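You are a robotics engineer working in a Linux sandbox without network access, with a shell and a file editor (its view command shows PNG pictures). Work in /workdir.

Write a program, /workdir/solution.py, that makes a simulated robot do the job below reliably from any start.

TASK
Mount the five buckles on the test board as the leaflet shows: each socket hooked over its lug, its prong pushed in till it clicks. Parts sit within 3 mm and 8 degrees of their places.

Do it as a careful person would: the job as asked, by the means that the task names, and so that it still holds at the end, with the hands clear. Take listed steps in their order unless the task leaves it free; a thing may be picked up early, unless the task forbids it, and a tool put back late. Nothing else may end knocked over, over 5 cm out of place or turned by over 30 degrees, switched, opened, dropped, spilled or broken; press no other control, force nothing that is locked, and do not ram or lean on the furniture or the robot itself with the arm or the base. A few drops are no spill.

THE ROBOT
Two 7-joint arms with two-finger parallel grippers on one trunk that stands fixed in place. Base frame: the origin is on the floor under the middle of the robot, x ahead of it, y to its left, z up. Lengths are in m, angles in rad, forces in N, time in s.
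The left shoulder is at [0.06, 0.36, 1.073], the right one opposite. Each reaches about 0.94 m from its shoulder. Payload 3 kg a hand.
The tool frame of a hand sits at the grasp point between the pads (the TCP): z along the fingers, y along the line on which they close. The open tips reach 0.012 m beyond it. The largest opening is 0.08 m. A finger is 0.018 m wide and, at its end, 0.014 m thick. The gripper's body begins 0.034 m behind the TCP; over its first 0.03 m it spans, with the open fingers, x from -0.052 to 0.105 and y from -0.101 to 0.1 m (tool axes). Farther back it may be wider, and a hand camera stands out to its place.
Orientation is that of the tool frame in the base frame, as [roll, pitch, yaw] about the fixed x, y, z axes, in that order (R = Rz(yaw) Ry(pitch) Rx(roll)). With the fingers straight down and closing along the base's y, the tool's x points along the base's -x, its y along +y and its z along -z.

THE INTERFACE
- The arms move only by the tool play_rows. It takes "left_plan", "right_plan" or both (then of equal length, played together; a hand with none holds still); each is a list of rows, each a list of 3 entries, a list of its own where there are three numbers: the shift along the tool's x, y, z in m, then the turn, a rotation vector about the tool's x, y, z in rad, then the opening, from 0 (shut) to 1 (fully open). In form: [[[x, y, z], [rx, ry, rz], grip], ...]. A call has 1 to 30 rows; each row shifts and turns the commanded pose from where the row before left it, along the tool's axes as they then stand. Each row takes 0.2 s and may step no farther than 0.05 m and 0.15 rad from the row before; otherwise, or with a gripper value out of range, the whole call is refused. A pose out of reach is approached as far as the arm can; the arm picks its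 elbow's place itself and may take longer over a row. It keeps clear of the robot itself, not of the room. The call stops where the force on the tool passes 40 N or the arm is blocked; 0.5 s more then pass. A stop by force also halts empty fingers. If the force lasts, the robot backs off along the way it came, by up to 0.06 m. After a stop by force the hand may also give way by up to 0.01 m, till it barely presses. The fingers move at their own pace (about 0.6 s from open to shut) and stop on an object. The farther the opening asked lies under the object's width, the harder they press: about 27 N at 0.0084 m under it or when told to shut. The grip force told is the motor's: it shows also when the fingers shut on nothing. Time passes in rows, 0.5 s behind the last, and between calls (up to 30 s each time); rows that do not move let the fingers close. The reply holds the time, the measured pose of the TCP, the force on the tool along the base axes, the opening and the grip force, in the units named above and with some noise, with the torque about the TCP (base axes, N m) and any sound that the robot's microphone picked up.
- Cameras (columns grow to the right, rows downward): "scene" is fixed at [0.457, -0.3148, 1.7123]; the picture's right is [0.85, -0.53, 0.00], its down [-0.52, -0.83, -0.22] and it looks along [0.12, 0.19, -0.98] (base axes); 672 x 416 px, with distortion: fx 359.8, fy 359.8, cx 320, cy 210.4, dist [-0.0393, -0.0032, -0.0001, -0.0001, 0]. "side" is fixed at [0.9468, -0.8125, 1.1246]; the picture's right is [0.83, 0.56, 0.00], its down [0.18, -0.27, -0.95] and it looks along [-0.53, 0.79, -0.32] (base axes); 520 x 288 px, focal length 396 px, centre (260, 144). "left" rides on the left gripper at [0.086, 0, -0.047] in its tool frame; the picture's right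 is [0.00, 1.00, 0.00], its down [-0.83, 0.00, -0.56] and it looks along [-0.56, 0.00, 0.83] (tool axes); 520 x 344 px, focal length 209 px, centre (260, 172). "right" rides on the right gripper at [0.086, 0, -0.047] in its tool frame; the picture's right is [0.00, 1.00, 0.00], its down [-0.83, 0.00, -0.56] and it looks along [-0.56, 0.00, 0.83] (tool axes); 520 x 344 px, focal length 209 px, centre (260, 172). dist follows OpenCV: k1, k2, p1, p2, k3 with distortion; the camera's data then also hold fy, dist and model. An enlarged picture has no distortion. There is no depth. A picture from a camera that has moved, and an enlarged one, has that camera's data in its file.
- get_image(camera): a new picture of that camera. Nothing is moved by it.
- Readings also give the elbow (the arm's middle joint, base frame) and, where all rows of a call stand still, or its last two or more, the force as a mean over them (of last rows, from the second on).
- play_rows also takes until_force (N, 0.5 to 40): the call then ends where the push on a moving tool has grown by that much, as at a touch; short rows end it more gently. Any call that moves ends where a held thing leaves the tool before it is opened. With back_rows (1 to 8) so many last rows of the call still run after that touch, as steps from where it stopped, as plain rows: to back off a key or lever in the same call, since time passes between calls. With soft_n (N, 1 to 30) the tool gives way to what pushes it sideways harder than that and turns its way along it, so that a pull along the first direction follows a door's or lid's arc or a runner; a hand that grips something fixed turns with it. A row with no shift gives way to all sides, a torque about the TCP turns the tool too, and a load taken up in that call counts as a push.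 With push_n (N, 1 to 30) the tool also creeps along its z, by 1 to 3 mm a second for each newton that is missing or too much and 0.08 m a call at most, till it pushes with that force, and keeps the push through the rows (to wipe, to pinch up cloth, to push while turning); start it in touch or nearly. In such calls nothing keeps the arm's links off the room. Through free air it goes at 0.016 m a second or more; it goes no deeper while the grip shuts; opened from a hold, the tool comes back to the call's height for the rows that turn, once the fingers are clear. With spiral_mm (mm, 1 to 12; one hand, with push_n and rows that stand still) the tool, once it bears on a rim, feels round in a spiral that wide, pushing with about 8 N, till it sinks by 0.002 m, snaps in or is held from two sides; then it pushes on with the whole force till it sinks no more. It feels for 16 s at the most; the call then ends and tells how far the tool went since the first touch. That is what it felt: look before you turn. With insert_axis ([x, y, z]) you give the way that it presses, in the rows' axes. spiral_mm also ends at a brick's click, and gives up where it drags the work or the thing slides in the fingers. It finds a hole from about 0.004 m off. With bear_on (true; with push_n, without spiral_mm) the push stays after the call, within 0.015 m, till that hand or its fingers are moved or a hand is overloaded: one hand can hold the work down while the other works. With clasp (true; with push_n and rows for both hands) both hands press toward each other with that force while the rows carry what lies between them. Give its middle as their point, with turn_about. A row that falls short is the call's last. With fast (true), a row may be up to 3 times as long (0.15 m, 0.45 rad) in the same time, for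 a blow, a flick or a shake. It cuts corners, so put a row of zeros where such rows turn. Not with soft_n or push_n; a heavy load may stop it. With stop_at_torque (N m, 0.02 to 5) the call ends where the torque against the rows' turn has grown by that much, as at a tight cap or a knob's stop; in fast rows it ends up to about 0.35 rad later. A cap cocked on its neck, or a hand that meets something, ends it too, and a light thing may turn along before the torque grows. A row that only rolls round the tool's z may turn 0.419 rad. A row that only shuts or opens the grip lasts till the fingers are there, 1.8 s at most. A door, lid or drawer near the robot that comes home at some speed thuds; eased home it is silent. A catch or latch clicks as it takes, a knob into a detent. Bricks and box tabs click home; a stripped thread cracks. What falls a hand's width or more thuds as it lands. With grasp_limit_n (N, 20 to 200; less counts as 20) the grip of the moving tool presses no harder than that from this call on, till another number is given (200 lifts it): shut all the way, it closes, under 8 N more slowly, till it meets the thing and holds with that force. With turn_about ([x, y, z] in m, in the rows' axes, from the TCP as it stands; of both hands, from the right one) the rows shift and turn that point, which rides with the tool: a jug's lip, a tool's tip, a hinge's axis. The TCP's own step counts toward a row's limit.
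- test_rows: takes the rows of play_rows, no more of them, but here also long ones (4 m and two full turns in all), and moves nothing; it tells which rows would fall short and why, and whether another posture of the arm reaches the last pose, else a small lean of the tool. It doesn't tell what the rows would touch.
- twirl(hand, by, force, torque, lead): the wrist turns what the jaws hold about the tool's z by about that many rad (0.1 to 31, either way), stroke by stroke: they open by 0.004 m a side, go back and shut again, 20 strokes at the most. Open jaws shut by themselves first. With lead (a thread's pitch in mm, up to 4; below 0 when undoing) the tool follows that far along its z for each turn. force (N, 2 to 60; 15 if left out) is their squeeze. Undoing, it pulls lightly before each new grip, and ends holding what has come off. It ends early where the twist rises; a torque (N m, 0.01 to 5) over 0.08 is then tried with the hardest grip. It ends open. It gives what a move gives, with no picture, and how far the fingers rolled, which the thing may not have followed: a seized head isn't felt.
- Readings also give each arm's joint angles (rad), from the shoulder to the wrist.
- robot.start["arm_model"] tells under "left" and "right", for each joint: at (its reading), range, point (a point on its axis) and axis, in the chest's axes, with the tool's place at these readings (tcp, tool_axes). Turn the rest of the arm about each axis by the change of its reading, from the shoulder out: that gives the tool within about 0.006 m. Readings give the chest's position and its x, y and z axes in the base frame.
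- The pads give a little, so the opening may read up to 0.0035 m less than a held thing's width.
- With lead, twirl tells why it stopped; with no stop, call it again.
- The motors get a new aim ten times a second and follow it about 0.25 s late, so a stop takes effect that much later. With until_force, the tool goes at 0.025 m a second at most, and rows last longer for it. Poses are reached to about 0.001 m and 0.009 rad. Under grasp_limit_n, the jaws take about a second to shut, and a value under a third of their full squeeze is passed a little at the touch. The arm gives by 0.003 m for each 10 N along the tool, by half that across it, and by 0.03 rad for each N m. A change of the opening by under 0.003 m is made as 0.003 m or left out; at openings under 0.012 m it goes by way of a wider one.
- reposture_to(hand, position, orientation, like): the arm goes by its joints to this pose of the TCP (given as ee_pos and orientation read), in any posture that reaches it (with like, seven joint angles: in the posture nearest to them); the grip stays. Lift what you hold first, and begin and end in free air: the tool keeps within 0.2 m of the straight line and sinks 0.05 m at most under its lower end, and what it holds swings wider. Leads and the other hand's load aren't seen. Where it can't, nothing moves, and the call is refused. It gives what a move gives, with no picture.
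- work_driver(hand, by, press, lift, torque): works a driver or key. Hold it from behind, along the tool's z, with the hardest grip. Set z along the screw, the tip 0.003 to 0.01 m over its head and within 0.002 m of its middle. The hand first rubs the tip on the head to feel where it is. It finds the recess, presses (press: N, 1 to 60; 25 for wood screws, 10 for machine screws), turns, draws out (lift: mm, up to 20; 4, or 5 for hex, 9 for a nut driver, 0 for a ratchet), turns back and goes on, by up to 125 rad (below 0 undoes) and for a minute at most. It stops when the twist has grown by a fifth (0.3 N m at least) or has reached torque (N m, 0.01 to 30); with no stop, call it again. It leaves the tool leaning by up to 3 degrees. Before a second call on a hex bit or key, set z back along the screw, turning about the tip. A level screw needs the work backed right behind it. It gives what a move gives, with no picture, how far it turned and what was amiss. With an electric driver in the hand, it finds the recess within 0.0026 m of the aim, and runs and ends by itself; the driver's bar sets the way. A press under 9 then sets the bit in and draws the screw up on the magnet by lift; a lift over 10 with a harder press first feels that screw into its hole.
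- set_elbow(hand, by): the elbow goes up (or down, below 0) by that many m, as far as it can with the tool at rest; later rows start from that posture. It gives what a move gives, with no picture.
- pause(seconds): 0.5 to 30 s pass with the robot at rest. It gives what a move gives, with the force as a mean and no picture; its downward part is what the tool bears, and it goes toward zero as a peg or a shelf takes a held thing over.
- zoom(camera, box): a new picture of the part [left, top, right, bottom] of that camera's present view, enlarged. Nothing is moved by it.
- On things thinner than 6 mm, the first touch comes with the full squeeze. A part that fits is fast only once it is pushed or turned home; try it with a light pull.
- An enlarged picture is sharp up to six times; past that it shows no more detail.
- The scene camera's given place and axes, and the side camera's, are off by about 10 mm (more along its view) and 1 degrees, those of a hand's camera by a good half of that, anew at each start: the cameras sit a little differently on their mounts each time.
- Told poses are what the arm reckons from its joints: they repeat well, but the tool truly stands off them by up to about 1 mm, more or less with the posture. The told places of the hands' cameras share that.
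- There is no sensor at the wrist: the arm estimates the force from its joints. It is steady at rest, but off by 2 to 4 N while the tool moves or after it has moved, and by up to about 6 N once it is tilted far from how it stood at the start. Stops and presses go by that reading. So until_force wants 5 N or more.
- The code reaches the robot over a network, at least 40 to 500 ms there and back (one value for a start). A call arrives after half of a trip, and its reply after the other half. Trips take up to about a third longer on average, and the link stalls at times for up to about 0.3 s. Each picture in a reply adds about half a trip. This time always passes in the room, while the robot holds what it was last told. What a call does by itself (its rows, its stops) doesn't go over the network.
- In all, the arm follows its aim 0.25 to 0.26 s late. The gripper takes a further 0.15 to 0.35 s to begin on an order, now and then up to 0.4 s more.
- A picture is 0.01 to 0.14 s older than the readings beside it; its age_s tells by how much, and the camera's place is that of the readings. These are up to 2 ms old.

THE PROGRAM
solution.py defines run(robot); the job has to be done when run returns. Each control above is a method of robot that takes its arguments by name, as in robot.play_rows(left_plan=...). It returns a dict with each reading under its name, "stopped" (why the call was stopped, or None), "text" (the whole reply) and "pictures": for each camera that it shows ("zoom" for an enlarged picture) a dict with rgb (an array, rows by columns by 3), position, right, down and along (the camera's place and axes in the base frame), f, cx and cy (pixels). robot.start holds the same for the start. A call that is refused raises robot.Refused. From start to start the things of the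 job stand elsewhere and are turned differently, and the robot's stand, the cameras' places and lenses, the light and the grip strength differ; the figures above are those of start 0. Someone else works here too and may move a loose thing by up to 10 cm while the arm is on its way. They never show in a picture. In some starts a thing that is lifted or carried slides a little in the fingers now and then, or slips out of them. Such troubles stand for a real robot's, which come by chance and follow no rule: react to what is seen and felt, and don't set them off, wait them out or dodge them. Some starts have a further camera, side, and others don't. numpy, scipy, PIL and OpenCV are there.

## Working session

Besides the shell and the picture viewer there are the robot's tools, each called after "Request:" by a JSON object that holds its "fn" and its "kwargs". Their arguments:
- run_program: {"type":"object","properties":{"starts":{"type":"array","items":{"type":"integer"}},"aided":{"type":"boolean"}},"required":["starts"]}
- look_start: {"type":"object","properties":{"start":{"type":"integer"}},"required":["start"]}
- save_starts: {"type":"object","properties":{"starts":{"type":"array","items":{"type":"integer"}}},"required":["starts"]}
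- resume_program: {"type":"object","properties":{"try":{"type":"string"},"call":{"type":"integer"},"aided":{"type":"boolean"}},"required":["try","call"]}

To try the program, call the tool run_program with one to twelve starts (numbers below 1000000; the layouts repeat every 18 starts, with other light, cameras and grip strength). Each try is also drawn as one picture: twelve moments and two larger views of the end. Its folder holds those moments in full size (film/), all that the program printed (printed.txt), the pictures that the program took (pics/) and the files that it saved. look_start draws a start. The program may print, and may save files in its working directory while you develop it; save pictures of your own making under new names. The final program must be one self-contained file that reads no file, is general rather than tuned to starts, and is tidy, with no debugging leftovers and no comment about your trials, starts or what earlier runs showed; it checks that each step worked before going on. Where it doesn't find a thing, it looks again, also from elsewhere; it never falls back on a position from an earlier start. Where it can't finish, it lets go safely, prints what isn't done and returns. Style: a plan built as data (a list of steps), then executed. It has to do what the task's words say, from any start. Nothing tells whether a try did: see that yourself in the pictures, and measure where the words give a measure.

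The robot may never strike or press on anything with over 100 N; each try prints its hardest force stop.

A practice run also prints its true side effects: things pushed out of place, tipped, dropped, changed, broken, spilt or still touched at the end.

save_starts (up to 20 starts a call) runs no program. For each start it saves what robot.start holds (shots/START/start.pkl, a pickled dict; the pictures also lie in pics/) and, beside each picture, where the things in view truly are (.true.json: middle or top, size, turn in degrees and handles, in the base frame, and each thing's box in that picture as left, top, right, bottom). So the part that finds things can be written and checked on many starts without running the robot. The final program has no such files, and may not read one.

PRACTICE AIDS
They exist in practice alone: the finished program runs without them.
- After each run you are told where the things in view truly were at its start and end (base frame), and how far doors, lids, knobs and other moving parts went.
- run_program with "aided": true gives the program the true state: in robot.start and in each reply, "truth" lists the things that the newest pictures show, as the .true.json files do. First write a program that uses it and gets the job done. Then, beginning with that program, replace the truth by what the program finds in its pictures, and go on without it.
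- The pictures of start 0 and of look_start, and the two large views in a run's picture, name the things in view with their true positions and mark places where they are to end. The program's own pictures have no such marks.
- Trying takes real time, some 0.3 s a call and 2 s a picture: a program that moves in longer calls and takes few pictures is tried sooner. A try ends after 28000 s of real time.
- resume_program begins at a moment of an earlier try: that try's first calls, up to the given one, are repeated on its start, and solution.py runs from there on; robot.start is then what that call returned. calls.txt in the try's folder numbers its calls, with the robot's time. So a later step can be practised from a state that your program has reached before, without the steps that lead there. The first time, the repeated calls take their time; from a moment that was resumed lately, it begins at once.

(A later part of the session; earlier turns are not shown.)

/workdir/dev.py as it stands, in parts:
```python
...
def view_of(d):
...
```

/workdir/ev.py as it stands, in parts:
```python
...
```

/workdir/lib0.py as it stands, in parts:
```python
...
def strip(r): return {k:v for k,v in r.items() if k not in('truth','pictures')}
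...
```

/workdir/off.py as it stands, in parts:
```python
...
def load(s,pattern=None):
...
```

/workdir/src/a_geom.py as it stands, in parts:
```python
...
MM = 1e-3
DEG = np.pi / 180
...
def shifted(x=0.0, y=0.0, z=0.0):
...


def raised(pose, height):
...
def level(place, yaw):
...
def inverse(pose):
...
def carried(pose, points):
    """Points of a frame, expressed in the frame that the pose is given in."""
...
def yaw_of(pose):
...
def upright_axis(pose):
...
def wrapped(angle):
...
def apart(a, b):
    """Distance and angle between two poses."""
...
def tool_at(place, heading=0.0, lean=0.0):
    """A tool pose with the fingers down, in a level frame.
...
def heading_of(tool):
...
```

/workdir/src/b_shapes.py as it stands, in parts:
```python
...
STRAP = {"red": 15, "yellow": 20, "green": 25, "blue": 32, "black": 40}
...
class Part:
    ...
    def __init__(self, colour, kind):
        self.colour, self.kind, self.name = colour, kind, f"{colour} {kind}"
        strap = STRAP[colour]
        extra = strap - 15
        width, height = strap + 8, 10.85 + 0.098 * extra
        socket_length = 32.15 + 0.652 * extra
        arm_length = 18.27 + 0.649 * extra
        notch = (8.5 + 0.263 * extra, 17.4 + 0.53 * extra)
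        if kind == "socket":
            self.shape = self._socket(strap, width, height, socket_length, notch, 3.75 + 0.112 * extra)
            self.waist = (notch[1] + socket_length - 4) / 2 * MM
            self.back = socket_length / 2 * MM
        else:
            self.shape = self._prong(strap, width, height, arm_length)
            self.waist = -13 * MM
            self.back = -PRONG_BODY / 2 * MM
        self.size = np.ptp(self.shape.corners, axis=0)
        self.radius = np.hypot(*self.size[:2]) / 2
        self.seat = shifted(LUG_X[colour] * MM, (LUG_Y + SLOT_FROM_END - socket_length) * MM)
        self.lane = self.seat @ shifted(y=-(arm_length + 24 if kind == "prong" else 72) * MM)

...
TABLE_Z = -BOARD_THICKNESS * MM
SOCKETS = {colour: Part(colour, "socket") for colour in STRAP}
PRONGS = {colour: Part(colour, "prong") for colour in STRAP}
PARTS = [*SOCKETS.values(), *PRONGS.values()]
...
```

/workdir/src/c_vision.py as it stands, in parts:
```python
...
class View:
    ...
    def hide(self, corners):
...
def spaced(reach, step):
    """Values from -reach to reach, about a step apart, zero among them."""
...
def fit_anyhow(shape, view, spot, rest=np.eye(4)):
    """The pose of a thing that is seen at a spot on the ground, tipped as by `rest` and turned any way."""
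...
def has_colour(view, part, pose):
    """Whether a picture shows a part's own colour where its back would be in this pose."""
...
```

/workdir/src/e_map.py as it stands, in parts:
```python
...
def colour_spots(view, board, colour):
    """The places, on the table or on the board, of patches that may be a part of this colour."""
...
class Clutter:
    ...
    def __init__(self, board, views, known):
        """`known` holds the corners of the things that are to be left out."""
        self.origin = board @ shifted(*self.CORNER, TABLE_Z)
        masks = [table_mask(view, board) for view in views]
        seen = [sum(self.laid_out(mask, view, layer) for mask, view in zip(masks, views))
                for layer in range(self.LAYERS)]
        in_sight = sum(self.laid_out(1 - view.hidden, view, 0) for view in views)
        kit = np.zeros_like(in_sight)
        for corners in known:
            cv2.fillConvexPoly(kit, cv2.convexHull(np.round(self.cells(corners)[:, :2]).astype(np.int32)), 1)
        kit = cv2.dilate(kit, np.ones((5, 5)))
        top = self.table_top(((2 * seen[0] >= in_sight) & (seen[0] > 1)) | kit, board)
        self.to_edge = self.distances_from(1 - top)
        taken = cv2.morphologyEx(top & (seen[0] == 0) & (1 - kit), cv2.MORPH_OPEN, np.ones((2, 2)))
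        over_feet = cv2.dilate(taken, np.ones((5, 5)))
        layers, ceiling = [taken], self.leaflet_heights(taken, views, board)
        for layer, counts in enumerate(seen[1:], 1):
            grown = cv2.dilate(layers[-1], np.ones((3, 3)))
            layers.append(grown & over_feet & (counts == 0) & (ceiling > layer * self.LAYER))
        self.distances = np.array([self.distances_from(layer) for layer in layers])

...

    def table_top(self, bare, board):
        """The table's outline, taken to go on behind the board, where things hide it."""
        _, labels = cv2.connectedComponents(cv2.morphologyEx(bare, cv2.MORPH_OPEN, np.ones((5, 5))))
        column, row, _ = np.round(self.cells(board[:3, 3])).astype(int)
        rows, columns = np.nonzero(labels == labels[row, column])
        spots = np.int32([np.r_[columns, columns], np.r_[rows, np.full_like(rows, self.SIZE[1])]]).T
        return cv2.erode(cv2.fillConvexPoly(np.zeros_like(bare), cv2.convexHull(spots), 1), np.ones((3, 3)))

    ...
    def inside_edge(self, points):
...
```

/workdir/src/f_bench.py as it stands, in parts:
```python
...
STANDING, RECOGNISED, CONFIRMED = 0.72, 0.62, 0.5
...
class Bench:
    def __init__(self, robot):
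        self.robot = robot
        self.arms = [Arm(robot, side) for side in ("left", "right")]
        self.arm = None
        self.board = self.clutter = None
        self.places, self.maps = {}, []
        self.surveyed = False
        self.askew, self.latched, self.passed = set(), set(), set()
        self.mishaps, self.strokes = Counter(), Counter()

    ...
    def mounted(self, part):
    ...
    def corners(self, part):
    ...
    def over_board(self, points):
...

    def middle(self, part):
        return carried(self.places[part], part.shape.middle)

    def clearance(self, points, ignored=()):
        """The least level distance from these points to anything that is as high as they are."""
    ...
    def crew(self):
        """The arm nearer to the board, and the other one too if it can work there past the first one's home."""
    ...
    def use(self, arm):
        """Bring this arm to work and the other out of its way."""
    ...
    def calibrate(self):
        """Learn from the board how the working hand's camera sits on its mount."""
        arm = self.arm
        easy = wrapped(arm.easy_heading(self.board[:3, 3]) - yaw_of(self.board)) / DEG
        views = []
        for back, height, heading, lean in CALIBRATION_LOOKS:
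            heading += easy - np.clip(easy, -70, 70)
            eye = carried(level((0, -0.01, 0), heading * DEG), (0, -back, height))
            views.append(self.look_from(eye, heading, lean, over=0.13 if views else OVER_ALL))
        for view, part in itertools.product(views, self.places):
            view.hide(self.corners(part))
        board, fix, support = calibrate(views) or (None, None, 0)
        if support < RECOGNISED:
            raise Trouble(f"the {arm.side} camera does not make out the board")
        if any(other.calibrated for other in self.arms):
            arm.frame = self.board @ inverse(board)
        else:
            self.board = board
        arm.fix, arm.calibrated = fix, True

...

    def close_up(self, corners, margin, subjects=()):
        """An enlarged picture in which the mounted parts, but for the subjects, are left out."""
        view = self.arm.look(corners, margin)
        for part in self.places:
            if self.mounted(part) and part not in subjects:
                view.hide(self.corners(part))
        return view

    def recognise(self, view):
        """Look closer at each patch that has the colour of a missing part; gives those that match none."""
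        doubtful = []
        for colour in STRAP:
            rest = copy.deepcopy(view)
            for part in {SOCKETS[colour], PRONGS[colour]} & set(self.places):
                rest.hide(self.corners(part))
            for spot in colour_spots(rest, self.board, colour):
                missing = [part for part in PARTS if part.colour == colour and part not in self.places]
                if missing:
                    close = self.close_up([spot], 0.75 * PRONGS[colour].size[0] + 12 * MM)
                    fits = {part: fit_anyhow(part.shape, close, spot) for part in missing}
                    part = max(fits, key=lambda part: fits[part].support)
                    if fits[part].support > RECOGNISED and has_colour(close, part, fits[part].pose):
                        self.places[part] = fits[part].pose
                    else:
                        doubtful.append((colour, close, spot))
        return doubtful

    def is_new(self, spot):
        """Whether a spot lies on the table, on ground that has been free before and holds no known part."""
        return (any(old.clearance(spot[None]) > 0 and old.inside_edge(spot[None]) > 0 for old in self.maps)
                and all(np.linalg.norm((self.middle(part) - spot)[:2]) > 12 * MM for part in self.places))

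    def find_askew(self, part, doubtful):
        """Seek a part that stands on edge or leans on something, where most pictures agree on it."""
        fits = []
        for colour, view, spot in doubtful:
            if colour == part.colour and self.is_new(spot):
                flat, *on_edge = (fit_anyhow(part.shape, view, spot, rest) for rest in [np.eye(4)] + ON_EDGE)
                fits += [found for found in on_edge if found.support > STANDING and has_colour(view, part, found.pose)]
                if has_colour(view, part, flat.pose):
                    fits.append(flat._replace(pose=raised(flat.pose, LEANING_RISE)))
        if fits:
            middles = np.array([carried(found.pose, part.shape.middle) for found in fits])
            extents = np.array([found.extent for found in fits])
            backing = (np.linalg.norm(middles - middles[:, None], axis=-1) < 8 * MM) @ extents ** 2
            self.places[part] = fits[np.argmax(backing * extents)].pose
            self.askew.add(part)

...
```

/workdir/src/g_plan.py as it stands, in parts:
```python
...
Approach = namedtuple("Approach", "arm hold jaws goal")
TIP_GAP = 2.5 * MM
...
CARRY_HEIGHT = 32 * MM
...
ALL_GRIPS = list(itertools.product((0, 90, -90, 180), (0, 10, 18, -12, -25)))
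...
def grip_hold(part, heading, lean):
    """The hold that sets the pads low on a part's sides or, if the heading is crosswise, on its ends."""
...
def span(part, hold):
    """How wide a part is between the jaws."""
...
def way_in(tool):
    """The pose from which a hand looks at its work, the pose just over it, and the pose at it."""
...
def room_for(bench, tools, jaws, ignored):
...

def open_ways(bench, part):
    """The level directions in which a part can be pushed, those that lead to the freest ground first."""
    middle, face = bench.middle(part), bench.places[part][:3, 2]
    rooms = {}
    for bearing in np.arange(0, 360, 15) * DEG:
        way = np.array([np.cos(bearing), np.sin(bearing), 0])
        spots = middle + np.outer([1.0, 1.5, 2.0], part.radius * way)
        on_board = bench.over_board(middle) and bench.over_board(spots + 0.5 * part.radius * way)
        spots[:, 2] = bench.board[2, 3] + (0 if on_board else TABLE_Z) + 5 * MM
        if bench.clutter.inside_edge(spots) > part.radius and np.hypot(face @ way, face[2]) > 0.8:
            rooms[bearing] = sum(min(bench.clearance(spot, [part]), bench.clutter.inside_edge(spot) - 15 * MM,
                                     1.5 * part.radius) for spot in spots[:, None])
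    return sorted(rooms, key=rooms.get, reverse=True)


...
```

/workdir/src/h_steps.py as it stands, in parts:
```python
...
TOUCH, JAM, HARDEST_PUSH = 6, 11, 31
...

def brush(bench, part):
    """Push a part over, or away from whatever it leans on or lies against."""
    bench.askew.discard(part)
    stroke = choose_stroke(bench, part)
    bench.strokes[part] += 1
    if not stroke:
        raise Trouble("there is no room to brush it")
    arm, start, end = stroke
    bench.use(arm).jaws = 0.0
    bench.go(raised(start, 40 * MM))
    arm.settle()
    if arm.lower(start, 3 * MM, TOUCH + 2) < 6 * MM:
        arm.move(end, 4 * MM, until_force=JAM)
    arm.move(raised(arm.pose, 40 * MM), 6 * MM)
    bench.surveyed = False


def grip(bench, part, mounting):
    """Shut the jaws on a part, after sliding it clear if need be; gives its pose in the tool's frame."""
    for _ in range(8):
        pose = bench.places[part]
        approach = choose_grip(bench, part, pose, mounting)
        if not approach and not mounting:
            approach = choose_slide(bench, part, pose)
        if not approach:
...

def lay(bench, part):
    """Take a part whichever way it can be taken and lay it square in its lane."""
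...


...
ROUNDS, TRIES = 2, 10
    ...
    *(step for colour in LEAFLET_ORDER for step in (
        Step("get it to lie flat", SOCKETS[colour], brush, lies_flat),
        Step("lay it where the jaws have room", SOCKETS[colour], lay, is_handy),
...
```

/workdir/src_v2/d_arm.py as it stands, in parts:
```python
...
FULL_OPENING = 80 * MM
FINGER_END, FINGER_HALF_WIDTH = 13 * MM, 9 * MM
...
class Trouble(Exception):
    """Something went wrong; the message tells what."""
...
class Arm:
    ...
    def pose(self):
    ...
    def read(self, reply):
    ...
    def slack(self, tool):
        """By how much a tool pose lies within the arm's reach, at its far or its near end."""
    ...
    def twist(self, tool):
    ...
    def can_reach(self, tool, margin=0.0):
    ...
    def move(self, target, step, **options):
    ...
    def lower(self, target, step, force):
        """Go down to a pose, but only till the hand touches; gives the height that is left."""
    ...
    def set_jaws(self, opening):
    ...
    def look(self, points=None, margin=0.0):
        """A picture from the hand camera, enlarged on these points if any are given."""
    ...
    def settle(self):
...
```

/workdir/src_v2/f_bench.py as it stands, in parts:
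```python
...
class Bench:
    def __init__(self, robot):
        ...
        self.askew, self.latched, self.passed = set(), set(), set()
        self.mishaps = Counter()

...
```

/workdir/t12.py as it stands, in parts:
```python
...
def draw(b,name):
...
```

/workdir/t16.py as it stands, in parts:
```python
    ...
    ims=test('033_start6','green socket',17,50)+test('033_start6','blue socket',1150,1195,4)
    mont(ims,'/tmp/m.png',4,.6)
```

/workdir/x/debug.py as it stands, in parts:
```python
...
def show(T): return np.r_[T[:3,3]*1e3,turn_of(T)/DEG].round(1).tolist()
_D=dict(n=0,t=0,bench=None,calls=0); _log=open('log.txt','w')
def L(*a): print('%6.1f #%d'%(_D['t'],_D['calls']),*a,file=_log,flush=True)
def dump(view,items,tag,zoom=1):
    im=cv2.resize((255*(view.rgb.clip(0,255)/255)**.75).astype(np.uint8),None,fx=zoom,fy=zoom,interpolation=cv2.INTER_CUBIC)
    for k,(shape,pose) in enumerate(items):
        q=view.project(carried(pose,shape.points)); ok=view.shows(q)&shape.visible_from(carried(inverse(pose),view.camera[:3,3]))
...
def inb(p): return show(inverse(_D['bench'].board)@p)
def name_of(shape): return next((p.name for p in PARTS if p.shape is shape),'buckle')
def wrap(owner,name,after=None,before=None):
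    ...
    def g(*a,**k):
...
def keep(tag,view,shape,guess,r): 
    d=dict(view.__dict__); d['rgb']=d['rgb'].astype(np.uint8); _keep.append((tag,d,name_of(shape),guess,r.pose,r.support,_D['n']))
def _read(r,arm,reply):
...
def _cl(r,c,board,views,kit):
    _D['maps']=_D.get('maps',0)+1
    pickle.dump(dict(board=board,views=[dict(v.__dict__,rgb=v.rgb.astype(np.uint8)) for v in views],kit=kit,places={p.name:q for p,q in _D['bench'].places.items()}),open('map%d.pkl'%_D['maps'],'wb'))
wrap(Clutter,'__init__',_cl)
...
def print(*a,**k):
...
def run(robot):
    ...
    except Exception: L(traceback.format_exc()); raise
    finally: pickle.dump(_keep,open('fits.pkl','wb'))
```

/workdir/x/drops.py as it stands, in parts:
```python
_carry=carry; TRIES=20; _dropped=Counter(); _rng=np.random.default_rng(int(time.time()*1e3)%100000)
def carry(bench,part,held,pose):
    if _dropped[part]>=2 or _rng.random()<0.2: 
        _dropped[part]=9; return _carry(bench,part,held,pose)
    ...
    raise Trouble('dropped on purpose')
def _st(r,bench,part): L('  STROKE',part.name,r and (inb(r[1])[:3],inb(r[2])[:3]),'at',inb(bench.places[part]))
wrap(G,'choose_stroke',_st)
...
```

```bash
cd /workdir && stat -c '%y %n' runs/035_start*/map1.pkl runs/035_start*/log.txt runs/035_start*/film.png runs/034_start6/film.png | cut -c12-19,36-; ls -la runs/035_start14/*.pkl | tail -2; free -g | head -2; nproc; python3 ev.py 035_start14 99 | tail -13; python3 ev.py 035_start16 999 | awk '{k=$2 $3 $4 $5; if(seen[k]++<2 || $2=="DROP") print}' | head -75
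```

```text
20:17:23 runs/035_start14/map1.pkl
20:17:19 runs/035_start15/map1.pkl
20:17:24 runs/035_start16/map1.pkl
20:17:19 runs/035_start6/map1.pkl
21:07:00 runs/035_start14/log.txt
20:37:16 runs/035_start15/log.txt
21:44:33 runs/035_start16/log.txt
21:07:00 runs/035_start6/log.txt
00:00:00 runs/035_start14/film.png
00:00:00 runs/035_start15/film.png
00:00:00 runs/035_start16/film.png
00:00:00 runs/035_start6/film.png
00:00:00 runs/034_start6/film.png
-rw-r--r-- 1 agent agent 4300959 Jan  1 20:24 runs/035_start14/map8.pkl
-rw-r--r-- 1 agent agent 7881224 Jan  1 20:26 runs/035_start14/map9.pkl
               total        used        free      shared  buff/cache   available
Mem:               3           0           2           0           0           3
2
   3110 STOP  stopped in row 7 (right hand): the force on the tool passed its limit at 40 N (the readings are fro
   3195 DROP  yellow prong edge [-25. -98.  37.]
   3256 ASKEW  red socket [-166,-190,-4,-0,90,0]
   3282 DROP  yellow prong edge [-38. -85.  38.]
   3342 ASKEW  red socket [-165,-189,-4,-0,90,0]
   3342 STROKE  yellow prong None
   3342 PRINT  yellow prong: there is no room to brush it
   3407 ASKEW  red socket [-165,-190,-4,-0,90,0]
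   3423 PRINT  yellow prong: the yellow prong is not where it was
   3479 ASKEW  red socket [-165,-190,-4,-0,90,0]
   3479 STROKE  yellow prong None
   3479 PRINT  yellow prong: there is no room to brush it
   end 3479.9 81
035_start16
   96 STOP  stopped in row 2 (right hand): the force on the tool passed its limit at 40 N (the readings are fro
   145 DROP  red socket edge [-167.  -26.   37.]
   185 SLIDE  red socket None 0s
   185 PRINT  red socket: the red socket cannot be got at
   220 STROKE  red socket None
   220 PRINT  red socket: there is no room to brush it
   255 SLIDE  red socket None 0s
   255 PRINT  red socket: the red socket cannot be got at
   290 STROKE  red socket None
   290 PRINT  red socket: there is no room to brush it
   977 DROP  blue socket edge [-18. -93.  38.]
   1032 DROP  blue socket thing [45. 38. 38.]
   1136 DROP  yellow prong edge [ -7. -87.  38.]
   1176 PRINT  yellow prong: the yellow prong is not where it was
   1208 STROKE  yellow prong None
   1208 PRINT  yellow prong: there is no room to brush it
   1247 PRINT  yellow prong: the yellow prong is not where it was
   1278 STROKE  yellow prong None
   1278 PRINT  yellow prong: there is no room to brush it
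   1873 DROP  blue prong thing [117.  25.  38.]
   1931 ASKEW  blue prong False
   1931 PRINT  blue prong: it is nowhere to be seen
   1986 ASKEW  blue prong False
   1986 PRINT  blue prong: it is nowhere to be seen
   end 6501.9 266
```

```bash
cd /workdir && grep -n -B9 -A8 "passed its limit" runs/035_start16/log.txt | grep -v "  Q " | cut -c1-330; echo; grep -n -B12 -A8 "passed its limit" runs/035_start14/log.txt | grep -v "  Q " | cut -c1-330; grep -n -B3 -A3 "passed its limit" runs/031_start22/log.txt | cut -c1-250
```

```text
40-  75.5 #50   lying green socket moved [0.1, -0.4, -0.0, 0.0, 0.0, 0.1] at [-206.0, 0.5, -16.0, 0.0, -0.0, 4.2] 0.88 ov 16
42-  79.3 #52    lower left 0.2 off [-0.2  0.4] F [ 0.4 -0.4  1.2] False
43-  79.3 #53 gripforce 41.0 0.1
44-  81.0 #53    jaws 0.0 -> 32.5
45-  82.7 #54    route right [(-208, 29, 47), (-208, 29, 47), (-19, 50, 47), (-19, 50, 47)]
47-  86.2 #57   held green socket [-0.6, -0.1, 0.5, -0.3, -0.2, 0.1] 0.88 ov 17
48-  95.5 #61    lower left 1.3 off [0.  0.8] F [ 0.6 -0.3  4.4] False
49:  96.7 #62    STOP stopped in row 2 (right hand): the force on the tool passed its limit at 40 N (the readings are from after the stop); the commanded pose is now the measured one
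50-  96.7 #62    jaws 41.5 -> 41.5
52-  99.5 #65   lying green socket moved [-0.3, 0.5, -0.0, 0.0, 0.0, 0.2] at [-18.8, 21.9, -0.0, 0.0, 0.0, 0.2] 0.77 ov 18
53-  99.5 #65 STEP ('yellow socket', 'hook it over its lug', 0)
54-  99.5 #65   GRIP yellow socket ('right', 'hold', [0.0, 25.7, 15.5, 0.0, 0.0, 0.0], 'jaws 37', 'slack 120', False) 0.0s
55-  99.5 #65    route right [(-19, 51, 89), (-19, 51, 89), (-170, -165, 89), (-170, -165, 89)]
57- 104.3 #68   lying yellow socket moved [0.3, -0.1, 0.0, 0.0, -0.0, -0.3] at [-173.4, -190.8, -16.0, 0.0, -0.0, -8.0] 0.95 ov 19

2307-3086.9 #1960   anyhow red socket [-166.0, -169.6, -16.0, 69.3, 69.3, 69.3] 0.82 ov 1513
2308-3086.9 #1960   anyhow red socket [-165.8, -169.0, 16.1, -69.3, 69.3, -69.3] 0.65 ov 1514
2309-3086.9 #1960   ASKEW red socket [-166.0, -190.3, -4.5, -0.1, 90.0, 0.1]
2310-3086.9 #1960 survey missing []
2311-3086.9 #1960 STEP ('green prong', 'lay it before its socket', 6)
2312-3086.9 #1960   GRIP green prong None 0.0s
2313-3086.9 #1960   SLIDE green prong ('right', 'hold', [1.0, -15.4, 27.1, -19.9, -2.6, 14.8], 'jaws 0', 'slack 207', [11.4, -3.7, -0.0, 0.0, 0.0, -0.0]) 0.1s
2314-3086.9 #1960    route right [(-168, -44, 330), (-168, -44, 330), (12, -131, 330), (12, -131, 330)]
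2316-3105.2 #1963   lying green prong moved [-0.3, -0.0, -0.0, -0.0, -0.0, -0.1] at [21.5, -125.7, -16.0, -0.0, -0.0, 93.0] 0.91 ov 1515
2318-3108.7 #1965    lower left 0.6 off [0.9 0.2] F [0.7 0.3 0.8] False
2319:3110.9 #1966    STOP stopped in row 7 (right hand): the force on the tool passed its limit at 40 N (the readings are from after the stop); the commanded pose is now the measured one
2320-3110.9 #1966    lower left 5.2 off [-0.5  0.8] F [ 1.4 -1.4  0.9] True
2322-3115.6 #1970   lying green prong moved [0.1, -0.7, -0.0, -0.0, -0.0, -0.0] at [25.7, -113.3, -16.0, -0.0, -0.0, 92.9] 0.89 ov 1516
2323-3115.6 #1970   GRIP green prong ('right', 'hold', [0.0, 0.9, 15.5, 0.0, 0.0, -90.0], 'jaws 57', 'slack 249', False) 0.0s
2324-3115.6 #1970    route right [(14, -118, 82), (14, -118, 82), (25, -113, 82), (25, -113, 82)]
2326-3122.2 #1973   lying green prong moved [0.1, 0.1, 0.0, -0.0, -0.0, 0.1] at [25.6, -113.3, -16.0, 0.0, -0.0, 93.0] 0.97 ov 1517
79- 160.4 #102   lying red socket moved [-0.1, 0.7, -0.0, -0.0, -0.0, 0.3] at [-202.1, -118.7, -16.0, 0.0, -0.0, 9.0] 0.87 ov 22
80- 162.2 #103       Q r [ 0.531  0.665  0.284  2.08  -0.415  0.443  0.19 ] elbow [ 0.27  -0.21   1.273] aside -0.058 twist -40 slack 0.224 err 0.4 0.3
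81- 164.3 #104    lower left -0.5 off [ 0.5 -0.1] F [ 1.  -2.2 -0.7] False
82: 165.5 #105    STOP stopped in row 1 (right hand): the force on the tool passed its limit at 40 N (the readings are from after the stop); the commanded pose is now the measured one
83- 165.5 #105    jaws 0.0 -> 22.5
84- 167.2 #106    route right [(-206, -96, 47), (-206, -96, 47), (-128, 50, 47), (-128, 50, 47)]
85- 169.3 #107       Q r [ 0.517  0.934  0.269  1.435 -0.304  0.817  0.099] elbow [ 0.311 -0.192  1.197] aside -0.042 twist -41 slack 0.084 err 0.5 0.2
```

```bash
cd /workdir && cat > t18.py <<'EOF'
from off import *
from t12 import draw
b=load(16,'runs/035_start16/map2.pkl'); p=SOCKETS['red']; pose=b.places[p]; arm=b.arm
print(show(inverse(b.board)@pose),len(b.crew()))
for h,l in ALL_GRIPS[::5]+ALL_GRIPS[4::5]:
    hold=grip_hold(p,h*DEG,l*DEG); t=way_in(pose@hold); g=way_in(b.board@p.lane@hold)
    print(h,l,'slack',[round(arm.slack(x)*1e3) for x in t],'tw',round(arm.twist(t[2])/DEG),round(arm.twist(g[2])/DEG),'room',[round(room_for(b,[x],span(p,hold)+5*MM,[p])*1e3) for x in t+g])
c=load(16,'runs/035_start16/map40.pkl'); print(show(inverse(c.board)@c.places[PRONGS['yellow']]))
cv2.imwrite('/tmp/m.png',draw(b,'')[100:700])
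EOF
python3 t18.py; grep -n "DROP\|anyhow yellow prong\|lying yellow prong" runs/035_start16/log.txt | awk '$1+0>0' | sed -n '/DROP yellow/,$p' | head -6 | cut -c1-170
```

```text
[-288.14   31.21  -16.      0.     -0.   -121.07] 1
0 0 slack [210, 201, 197] tw -176 -41 room [-7, -7, -7, 43, 42, 39]
90 0 slack [206, 196, 192] tw -86 49 room [-7, -7, -7, 89, 89, 36]
-90 0 slack [206, 196, 192] tw 94 -131 room [-7, -7, -7, 34, 34, 34]
180 0 slack [210, 201, 197] tw 4 139 room [-7, -7, -7, 43, 42, 39]
0 -25 slack [227, 243, 237] tw -176 -41 room [-7, -7, -7, 42, 41, 37]
90 -25 slack [104, 124, 121] tw -86 49 room [-7, -7, -7, -7, -7, -7]
-90 -25 slack [221, 245, 239] tw 93 -131 room [-7, -7, -7, 98, 65, 35]
180 -25 slack [120, 136, 133] tw 4 139 room [-7, -7, -7, 41, 49, 38]
[ -4.28 -86.39 -16.     0.    -0.     1.05]
715:1136.6 #843 DROP yellow prong edge [ -7. -87.  38.]
723:1145.2 #853   anyhow yellow prong [-4.5, -86.2, -16.0, 0.0, -0.0, 0.9] 0.69 ov 294
736:1176.6 #873   lying yellow prong moved [1.3, 5.0, 0.0, 0.0, -0.0, -1.1] at [-3.3, -81.1, -16.0, 0.0, -0.0, -0.2] 0.35 ov 297
744:1183.9 #881   anyhow yellow prong [-4.5, -86.3, -16.0, 0.0, -0.0, 0.9] 0.68 ov 301
762:1216.0 #906   anyhow yellow prong [-4.6, -86.5, -16.0, 0.0, -0.0, 0.9] 0.70 ov 307
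775:1247.2 #926   lying yellow prong moved [0.5, 5.3, 0.0, 0.0, 0.0, 0.1] at [-4.2, -81.1, -16.0, 0.0, 0.0, 1.0] 0.38 ov 310
```

View /tmp/m.png

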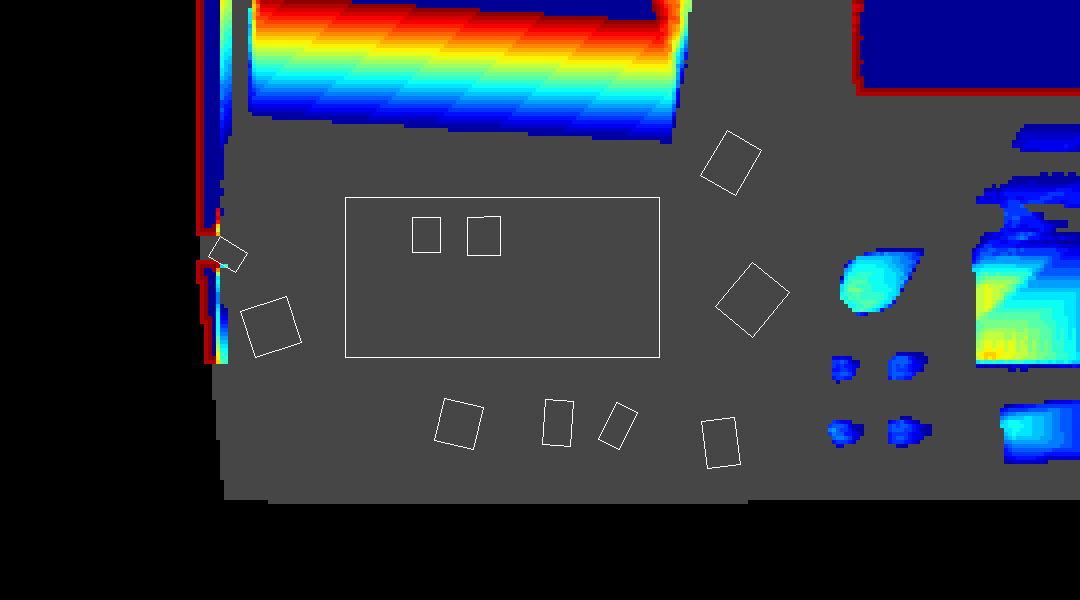

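```bash
cd /workdir && python3 - <<'EOF'
import glob,re,numpy as np
n=0
for f in sorted(glob.glob('runs/0[23]*/log.txt')):
    L=open(f).read().split('\n')
    for i,l in enumerate(L):
        m=re.search(r'held (\w+ \w+) (\[.*?\]) ([\d.]+)',l)
        if m:
            v=np.array(eval(m.group(2))); n+=1
            if np.linalg.norm(v[:3])>2.5 or np.linalg.norm(v[3:])>4: print(f[5:-8],l[:6],m.group(1),v,m.group(3))
        if 'left the tool' in l: print(f[5:-8],l[:6],'LEFT',l[19:45],'|',L[i-1][13:100].strip())
print(n)
EOF
```

```text
031_start20  314.9 LEFT  stopped in row 14 (right  | route right [(127, -185, 48), (127, -185, 48), (-128, -28, 48), (-128, -28, 48)]
031_start22  195.8 LEFT  stopped in row 5 (right h | jaws 0.0 -> 47.6
031_start22  307.4 green prong [ 0.  -0.5 -2.9 -2.1  0.1 -0.1] 0.82
032_start0  508.8 blue socket [-1.2  1.2 -3.8  4.1 -0.4  0. ] 0.90
032_start6  330.6 LEFT  stopped in row 12 (right  | route right [(34, 11, 48), (34, 11, 48), (116, 50, 48), (116, 50, 48)]
033_start6 1854.6 LEFT P stopped in row 4 (right  | jaws 0.0 -> 47.6
035_start14 2389.6 LEFT P stopped in row 4 (right  | held black socket [0.7, 0.2, 0.0, 0.3, 0.2, 0.1] 0.90 ov 1148
035_start16  924.8 black socket [-4.6 -0.5 -4.6 -1.3  2.1  0.8] 0.41
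035_start16 1086.2 green prong [-1.1 -0.7 -3.5 -2.2 -0.1  0. ] 0.85
280
```

```bash
cd /workdir && rm -rf src_v3 && cp -r src src_v3 && python3 - <<'EOF'
def sub(f,a,b):
    s=open(f).read(); assert s.count(a)==1,(f,a,s.count(a)); open(f,'w').write(s.replace(a,b))
f='src/e_map.py'
sub(f,"top = self.table_top(((2 * seen[0] >= in_sight) & (seen[0] > 1)) | kit, board)","top = self.table_top((2 * seen[0] >= in_sight) & (seen[0] > 1), kit, board)")
sub(f,"def table_top(self, bare, board):","def table_top(self, bare, kit, board):")
sub(f,"cv2.morphologyEx(bare, cv2.MORPH_OPEN, np.ones((5, 5))))","cv2.morphologyEx(bare | kit, cv2.MORPH_OPEN, np.ones((5, 5))))")
sub(f,"np.nonzero(labels == labels[row, column])","np.nonzero((labels == labels[row, column]) & bare)")
sub(f,"cv2.fillConvexPoly(np.zeros_like(bare),","cv2.fillConvexPoly(np.zeros_like(kit),")
f='src/g_plan.py'
s=open(f).read()
s=s[:s.index('def open_ways')]+'''def stands_on_edge(pose):
    return upright_axis(pose) != 2


def choose_pinch(bench, part, pose):
    """The best way to take hold of a part, off its middle and off square if need be; or None."""
    points, body = carried(pose, part.shape.points), carried(pose, (0, part.back, part.shape.middle[2]))
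    ground = bench.board[2, 3] + (0 if bench.over_board(body) else TABLE_Z)
    top = points[:, 2].max()
    heights = np.arange(max(ground + TIP_GAP, top - 36 * MM), top - 5 * MM, 3 * MM)
    options = []
    for heading, aside in itertools.product(np.arange(0, 360, 15) * DEG, spaced(part.size[0] / 2, 3 * MM)):
        frame = level(body, heading) @ shifted(y=aside)
        along, across, _ = carried(inverse(frame), points).T
        along = along[abs(across) < FINGER_HALF_WIDTH + 3 * MM]
        squareness = abs(frame[:3, 0] @ pose[:3, :2]).max()
        if len(along) and np.ptp(along) < FULL_OPENING - 12 * MM and squareness > (0.95 if stands_on_edge(pose) else 0):
            place = carried(frame, ((along.min() + along.max()) / 2, 0, 0))[:2]
            options += [(abs(aside) / (6 * MM) + 10 * (1 - squareness) + count + 4 * rank, arm,
                         tool_at((*place, height + FINGER_END), heading), round(np.ptp(along) + 12 * MM, 3))
                        for count, height in enumerate(heights) for rank, arm in enumerate(bench.crew())]
    loose = [other for other in bench.places if not bench.mounted(other)]
    needed = 1.5 * MM * (1 + bench.mishaps[part] % 3)
    for _, arm, tool, jaws in sorted(options, key=lambda option: option[0]):
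        tools = [tool, raised(tool, CARRY_HEIGHT)]
        if (all(arm.can_reach(stage, 3 * MM) for stage in tools) and room_for(bench, tools, jaws, [part]) > needed
                and all(room_for(bench, [tool], shut * MM, loose) > needed for shut in range(0, int(jaws / MM), 20))):
            return Approach(arm, inverse(pose) @ tool, jaws, None)
    return None


def choose_release(bench, part, held, lean):
    """The tool pose, leaning this far, at which to let a pinched part go in its lane; or None."""
    arm, spot = bench.arm, carried(bench.board @ part.lane, part.shape.middle * [1, 1, 0])
    tools = []
    for heading in np.arange(0, 360, 15) * DEG:
        tool = tool_at(spot + [0, 0, FINGER_END + 2 * TIP_GAP], heading, lean)
        tools.append(shifted(*(spot - carried(tool @ held, part.shape.middle))[:2]) @ tool)
    for tool in sorted(tools, key=lambda tool: apart(tool @ held, bench.board)[1]):
        stages = [tool, raised(tool, CARRY_HEIGHT)]
        if (all(arm.can_reach(stage, 10 * MM) for stage in stages)
                and room_for(bench, stages, round(min(arm.opening + 14 * MM, FULL_OPENING), 3), [part]) > 2 * MM):
            return tool
    return None
'''
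open(f,'w').write(s)
f='src/h_steps.py'
s=open(f).read()
s=s[:s.index('def brush')]+s[s.index('def grip('):]
s=s.replace('''def lay(bench, part):''','''def fetch(bench, part):
    """Pinch a part that lies askew or wedged as best one can, and let it fall flat in its lane."""
    bench.askew.discard(part)
    bench.surveyed = False
    pose = bench.places[part]
    approach = choose_pinch(bench, part, pose)
    if not approach:
        raise Trouble(f"the {part.name} cannot be got at")
    arm = bench.use(approach.arm)
    arm.jaws = approach.jaws
    bench.go(raised(pose @ approach.hold, CARRY_HEIGHT))
    arm.settle()
    arm.lower(pose @ approach.hold, 3 * MM, TOUCH + 2)
    arm.set_jaws(0.0)
    if arm.opening < 5 * MM:
        raise Trouble(f"the jaws missed the {part.name}")
    held = inverse(arm.pose) @ pose
    tool = choose_release(bench, part, held, -45 * DEG if stands_on_edge(pose) else 0.0)
    if tool is None:
        raise Trouble(f"there is no room for the {part.name} in its lane")
    carry(bench, part, held, tool @ held)
    arm.settle()
    arm.lower(tool, 2 * MM, TOUCH)
    arm.set_jaws(arm.opening + 14 * MM)
    arm.move(raised(arm.pose, CARRY_HEIGHT), 6 * MM)


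def lay(bench, part):''')
s=s.replace("], brush, lies_flat)","], fetch, lies_flat)")
open(f,'w').write(s)
f='src/f_bench.py'
sub(f,"self.mishaps, self.strokes = Counter(), Counter()","self.mishaps = Counter()")
sub(f,'''    def close_up(self, corners, margin, subjects=()):
        """An enlarged picture in which the mounted parts, but for the subjects, are left out."""
        view = self.arm.look(corners, margin)
        for part in self.places:
            if self.mounted(part) and part not in subjects:
                view.hide(self.corners(part))
        return view
''','''    def without(self, view, parts):
        """A picture with these parts left out, as far as their places are known."""
        view = copy.deepcopy(view)
        for part in set(parts) & set(self.places):
            view.hide(self.corners(part))
        return view

    def close_up(self, corners, margin, subjects):
        """An enlarged picture in which the mounted parts, but for the subjects, are left out."""
        return self.without(self.arm.look(corners, margin), set(filter(self.mounted, PARTS)) - set(subjects))
''')
s=open(f).read()
a=s.index('        for colour in STRAP:\n            rest = copy'); b=s.index('    def find_askew')
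s=s[:a]+'''        for colour in STRAP:
            halves = SOCKETS[colour], PRONGS[colour]
            for spot in colour_spots(self.without(view, halves), self.board, colour):
                if missing := [part for part in halves if part not in self.places]:
                    whole = self.arm.look([spot], 0.75 * PRONGS[colour].size[0] + 12 * MM)
                    close = self.without(whole, filter(self.mounted, PARTS))
                    fits = {part: fit_anyhow(part.shape, close, spot) for part in missing}
                    part = max(fits, key=lambda part: fits[part].support)
                    if fits[part].support > RECOGNISED and has_colour(close, part, fits[part].pose):
                        self.places[part] = fits[part].pose
                    else:
                        doubtful.append((colour, whole, spot))
        return doubtful

    def was_free(self, spot):
        """Whether a spot lies on the table, where some survey has shown nothing but the kit."""
        return any(old.clearance(spot[None]) > 0 and old.inside_edge(spot[None]) > 0 for old in self.maps)

'''+s[b:]
s=s.replace('''            if colour == part.colour and self.is_new(spot):
''','''            if colour == part.colour and self.was_free(spot):
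                view = self.without(view, (SOCKETS[colour], PRONGS[colour]))
''')
s=s.replace('''        for view, part in itertools.product(views, self.places):
            view.hide(self.corners(part))
        board, fix, support = calibrate(views) or''','''        board, fix, support = calibrate([self.without(view, PARTS) for view in views]) or''')
s=s.replace('''    def middle(self, part):
        return carried(self.places[part], part.shape.middle)

''','')
open(f,'w').write(s)
sub('src/b_shapes.py',"        self.radius = np.hypot(*self.size[:2]) / 2\n","")
# harness
s=open('x/drops.py').read()
s=s[:s.index('def _st(')]+'''def _st(r,bench,part,pose): L('  STROKE',part.name,r and (inb(pose@r.hold)[:3],round((heading_of(pose@r.hold)-yaw_of(bench.board))/DEG),r.jaws),'%.0fs'%_D['dt'],'at',inb(pose))
wrap(G,'choose_pinch',_st)
wrap(Bench,'find_askew',lambda r,b,part,d:L('  ASKEW',part.name,part in b.places and inb(b.places[part])))
_fetch=fetch
def fetch(b,p):
    _D['fetch']=1
    try: _fetch(b,p); dump(b.arm.look(),[],'fetched '+p.name)
    finally: _D['fetch']=0
PLAN=[s._replace(action=fetch) if s.action is _fetch else s for s in PLAN]
'''
s=s.replace("if _dropped[part]>=2 or","if _D.get('fetch'): return _carry(bench,part,held,pose)\n    if _dropped[part]>=2 or").replace("TRIES=20","TRIES=14; ROUNDS=1")
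open('x/drops.py','w').write(s)
s=open('x/debug.py').read()
s=s.replace("d=dict(view.__dict__); d['rgb']=d['rgb'].astype(np.uint8); _keep.append((tag,d,name_of(shape),guess,r.pose,r.support,_D['n']))",
 "if r.support<.75 and _D['n']<500:\n        d=dict(view.__dict__); d['rgb']=d['rgb'].astype(np.uint8); pickle.dump((tag,d,name_of(shape),guess,r.pose,r.support,_D['n']),open('fit%03d.pkl'%_D['n'],'wb'))")
s=s.replace("    finally: pickle.dump(_keep,open('fits.pkl','wb'))\n","")
s=s.replace("def dump(view,items,tag,zoom=1):\n","def dump(view,items,tag,zoom=1):\n    if _D['n']>1200: return 0\n")
s=s.replace("    pickle.dump(dict(board=board","    if _D['maps']<25: pickle.dump(dict(board=board")
open('x/debug.py','w').write(s)
EOF
cat > t17.py <<'EOF'
from off import *
P={p.name:p for p in PARTS}
def go(b,p,tag):
    pose=b.places[p]; t=time.time(); r=choose_pinch(b,p,pose)
    if not r: print(tag,p.name,show(inverse(b.board)@pose),'None %.1fs'%(time.time()-t)); return
    tool=pose@r.hold; b.arm.opening=r.jaws-.012
    e=choose_release(b,p,inverse(r.hold),-45*DEG if stands_on_edge(pose) else 0.)
    print(tag,p.name,show(inverse(b.board)@pose).round(),'pinch',show(inverse(b.board)@tool)[:3].round(),round(wrapped(heading_of(tool)-yaw_of(b.board))/DEG),r.jaws,'rel',e is not None and (show(inverse(b.board)@e@inverse(r.hold)).round().tolist(),round(wrapped(heading_of(e)-yaw_of(b.board))/DEG)),'%.1fs'%(time.time()-t))
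for run,name,mp,lo,hi in (('033_start6','green socket',2,17,38),('033_start6','blue socket',40,1150,1160),('032_start6','black prong',8,160,185),('034_start16','black socket',0,0,999),('034_start14','green socket',1,19,999)):
    s=int(run.split('start')[1]); maps=sorted(glob.glob(f'runs/{run}/map*.pkl'),key=lambda f:int(f.split('map')[1][:-4]))
    b=load(s,maps[mp-1]); b.maps=[load(s,maps[0]).clutter]; p=P[name]; b.places.pop(p,None)
    K=pickle.load(open(f'runs/{run}/fits.pkl','rb'))
    D=[(p.colour,view_of(dict(d,rgb=d['rgb'].astype(np.float32))),spot) for tag,d,nm,spot,pose,sup,n in K if tag=='any' and nm==name and lo<=n<=hi and sup<.62]; del K
    b.find_askew(p,D); b.clutter=b.maps[0]; go(b,p,run)
for s,f,names in ((14,'033_start14/map8',('green prong','red prong')),(16,'035_start16/map2',('red socket',)),(16,'035_start16/map30',('yellow prong',)),(14,'035_start14/map4',('red socket',)),(14,'035_start14/map6',('red socket',)),(14,'035_start14/map20',('red socket',))):
    b=load(s,f'runs/{f}.pkl')
    for n in names: go(b,P[n],f)
EOF
python3 t17.py; python3 t14.py 031 033 035 | cut -c1-150; du -sh runs; df -h /workdir | tail -1
```

```text
033_start6 green socket [-57.  14.  16.  -4.  90.   4.] pinch [-53.  34.  16.] -90 0.052 rel ([-26.0, -50.0, 22.0, 15.0, 134.0, -1.0], -105) 0.0s
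033_start6 blue socket [ -77. -152.    4.   69.   69.  -69.] pinch [ -55. -158.    1.] 0 0.055 rel ([41.0, -55.0, 16.0, -0.0, 45.0, 0.0], 90) 0.1s
032_start6 black prong [178. -33.  -5.   0.   0.  17.] pinch [181. -27.  -0.] -90 0.077 rel ([115.0, -47.0, 14.0, 0.0, 0.0, -13.0], -120) 0.1s
034_start16 black socket [112.  16.  11.   0.  -0.  11.] pinch [108.  37.  16.] 0 0.065 rel ([114.0, -60.0, 14.0, 0.0, -0.0, -4.0], -15) 0.1s
034_start14 green socket [-156.   76.   -5.   -0.   -0.   15.] pinch [-161.   95.   -0.] 15 0.045 rel ([-19.0, -51.0, 14.0, -0.0, -0.0, -0.0], 0) 0.1s
033_start14/map8 green prong [  95. -130.  -16.    0.   -0. -168.] pinch [  92. -119.   -0.] 15 0.046 rel ([-19.0, -27.0, 2.0, 0.0, 0.0, -18.0], 165) 0.0s
033_start14/map8 red prong [ 108. -157.  -16.   -0.    0.  -14.] pinch [ 105. -168.   -0.] 0 0.039 rel ([-129.0, -14.0, 2.0, -0.0, 0.0, 1.0], 15) 0.0s
035_start16/map2 red socket [-288.   31.  -16.    0.   -0. -121.] pinch [-274.   23.   -0.] 150 0.044 rel ([-129.0, -44.0, 2.0, 0.0, 0.0, -1.0], -90) 0.0s
035_start16/map30 yellow prong [ -5. -86. -16.   0.  -0.   1.] pinch [ -5. -98.  -0.] -180 0.04 rel ([-76.0, -21.0, 2.0, 0.0, -0.0, 1.0], -180) 0.0s
035_start14/map4 red socket [-192. -143.  -16.    0.   -0.   17.] pinch [-197. -128.   -0.] 105 0.045 rel ([-128.0, -44.0, 2.0, 0.0, -0.0, 2.0], 90) 0.0s
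035_start14/map6 red socket [-201.  -31.  -16.    0.    0. -130.] pinch [-188.  -41.   -0.] 75 0.045 rel ([-135.0, -43.0, 2.0, -0.0, 0.0, -25.0], 180) 0.0s
035_start14/map20 red socket [-171. -169.   -4.  -24.   88.   24.] pinch [-175. -152.   -0.] 120 0.044 rel ([-132.0, -44.0, 11.0, -0.0, 45.0, -0.0], 90) 0.0s
20 2 r r r r r r>r r>r r>r r-90/0>r r>r
22 4 r r r r r r>r r>r r>r r-90/10>r r0/18>r
24 6 r r r r r r>r r>r r>r r0/-12>r r>r
25 7 r r r r r r>r r>r r>r r-90/0>r r-90/10>r
26 8 r0/10 r r r r r-90/0>r r>r r>r r-90/0>r r0/10>r
28 10 r90/-25>r r r r r r>r r>r r>r r-90/0>r [SLIDE blue prong r120/-35 24]r0/18>r
11 11 r r r r r r>r r>r r>r r-90/0>r r>r
12 12 r r r r r r>r r>r r>r r-90/0>r r>r
14 14 r r r r r r>r r>r r>r r-90/0>r r0/10>r
6 6 r r r r r r>r r>r r>r r0/-12>r r>r
14 14 r r r r r r>r r>r r>r r-90/0>r r0/10>r
15 15 r r r r r r-90/0>r r>r r>r r>r r>r
16 16 r r r r r r>r r>r r>r r0/18>r r90/0>r
6 6 r r r r r r>r r>r r>r r0/-12>r r>r
14G	runs
/dev/vda        252G   16G   66G  19% /
```

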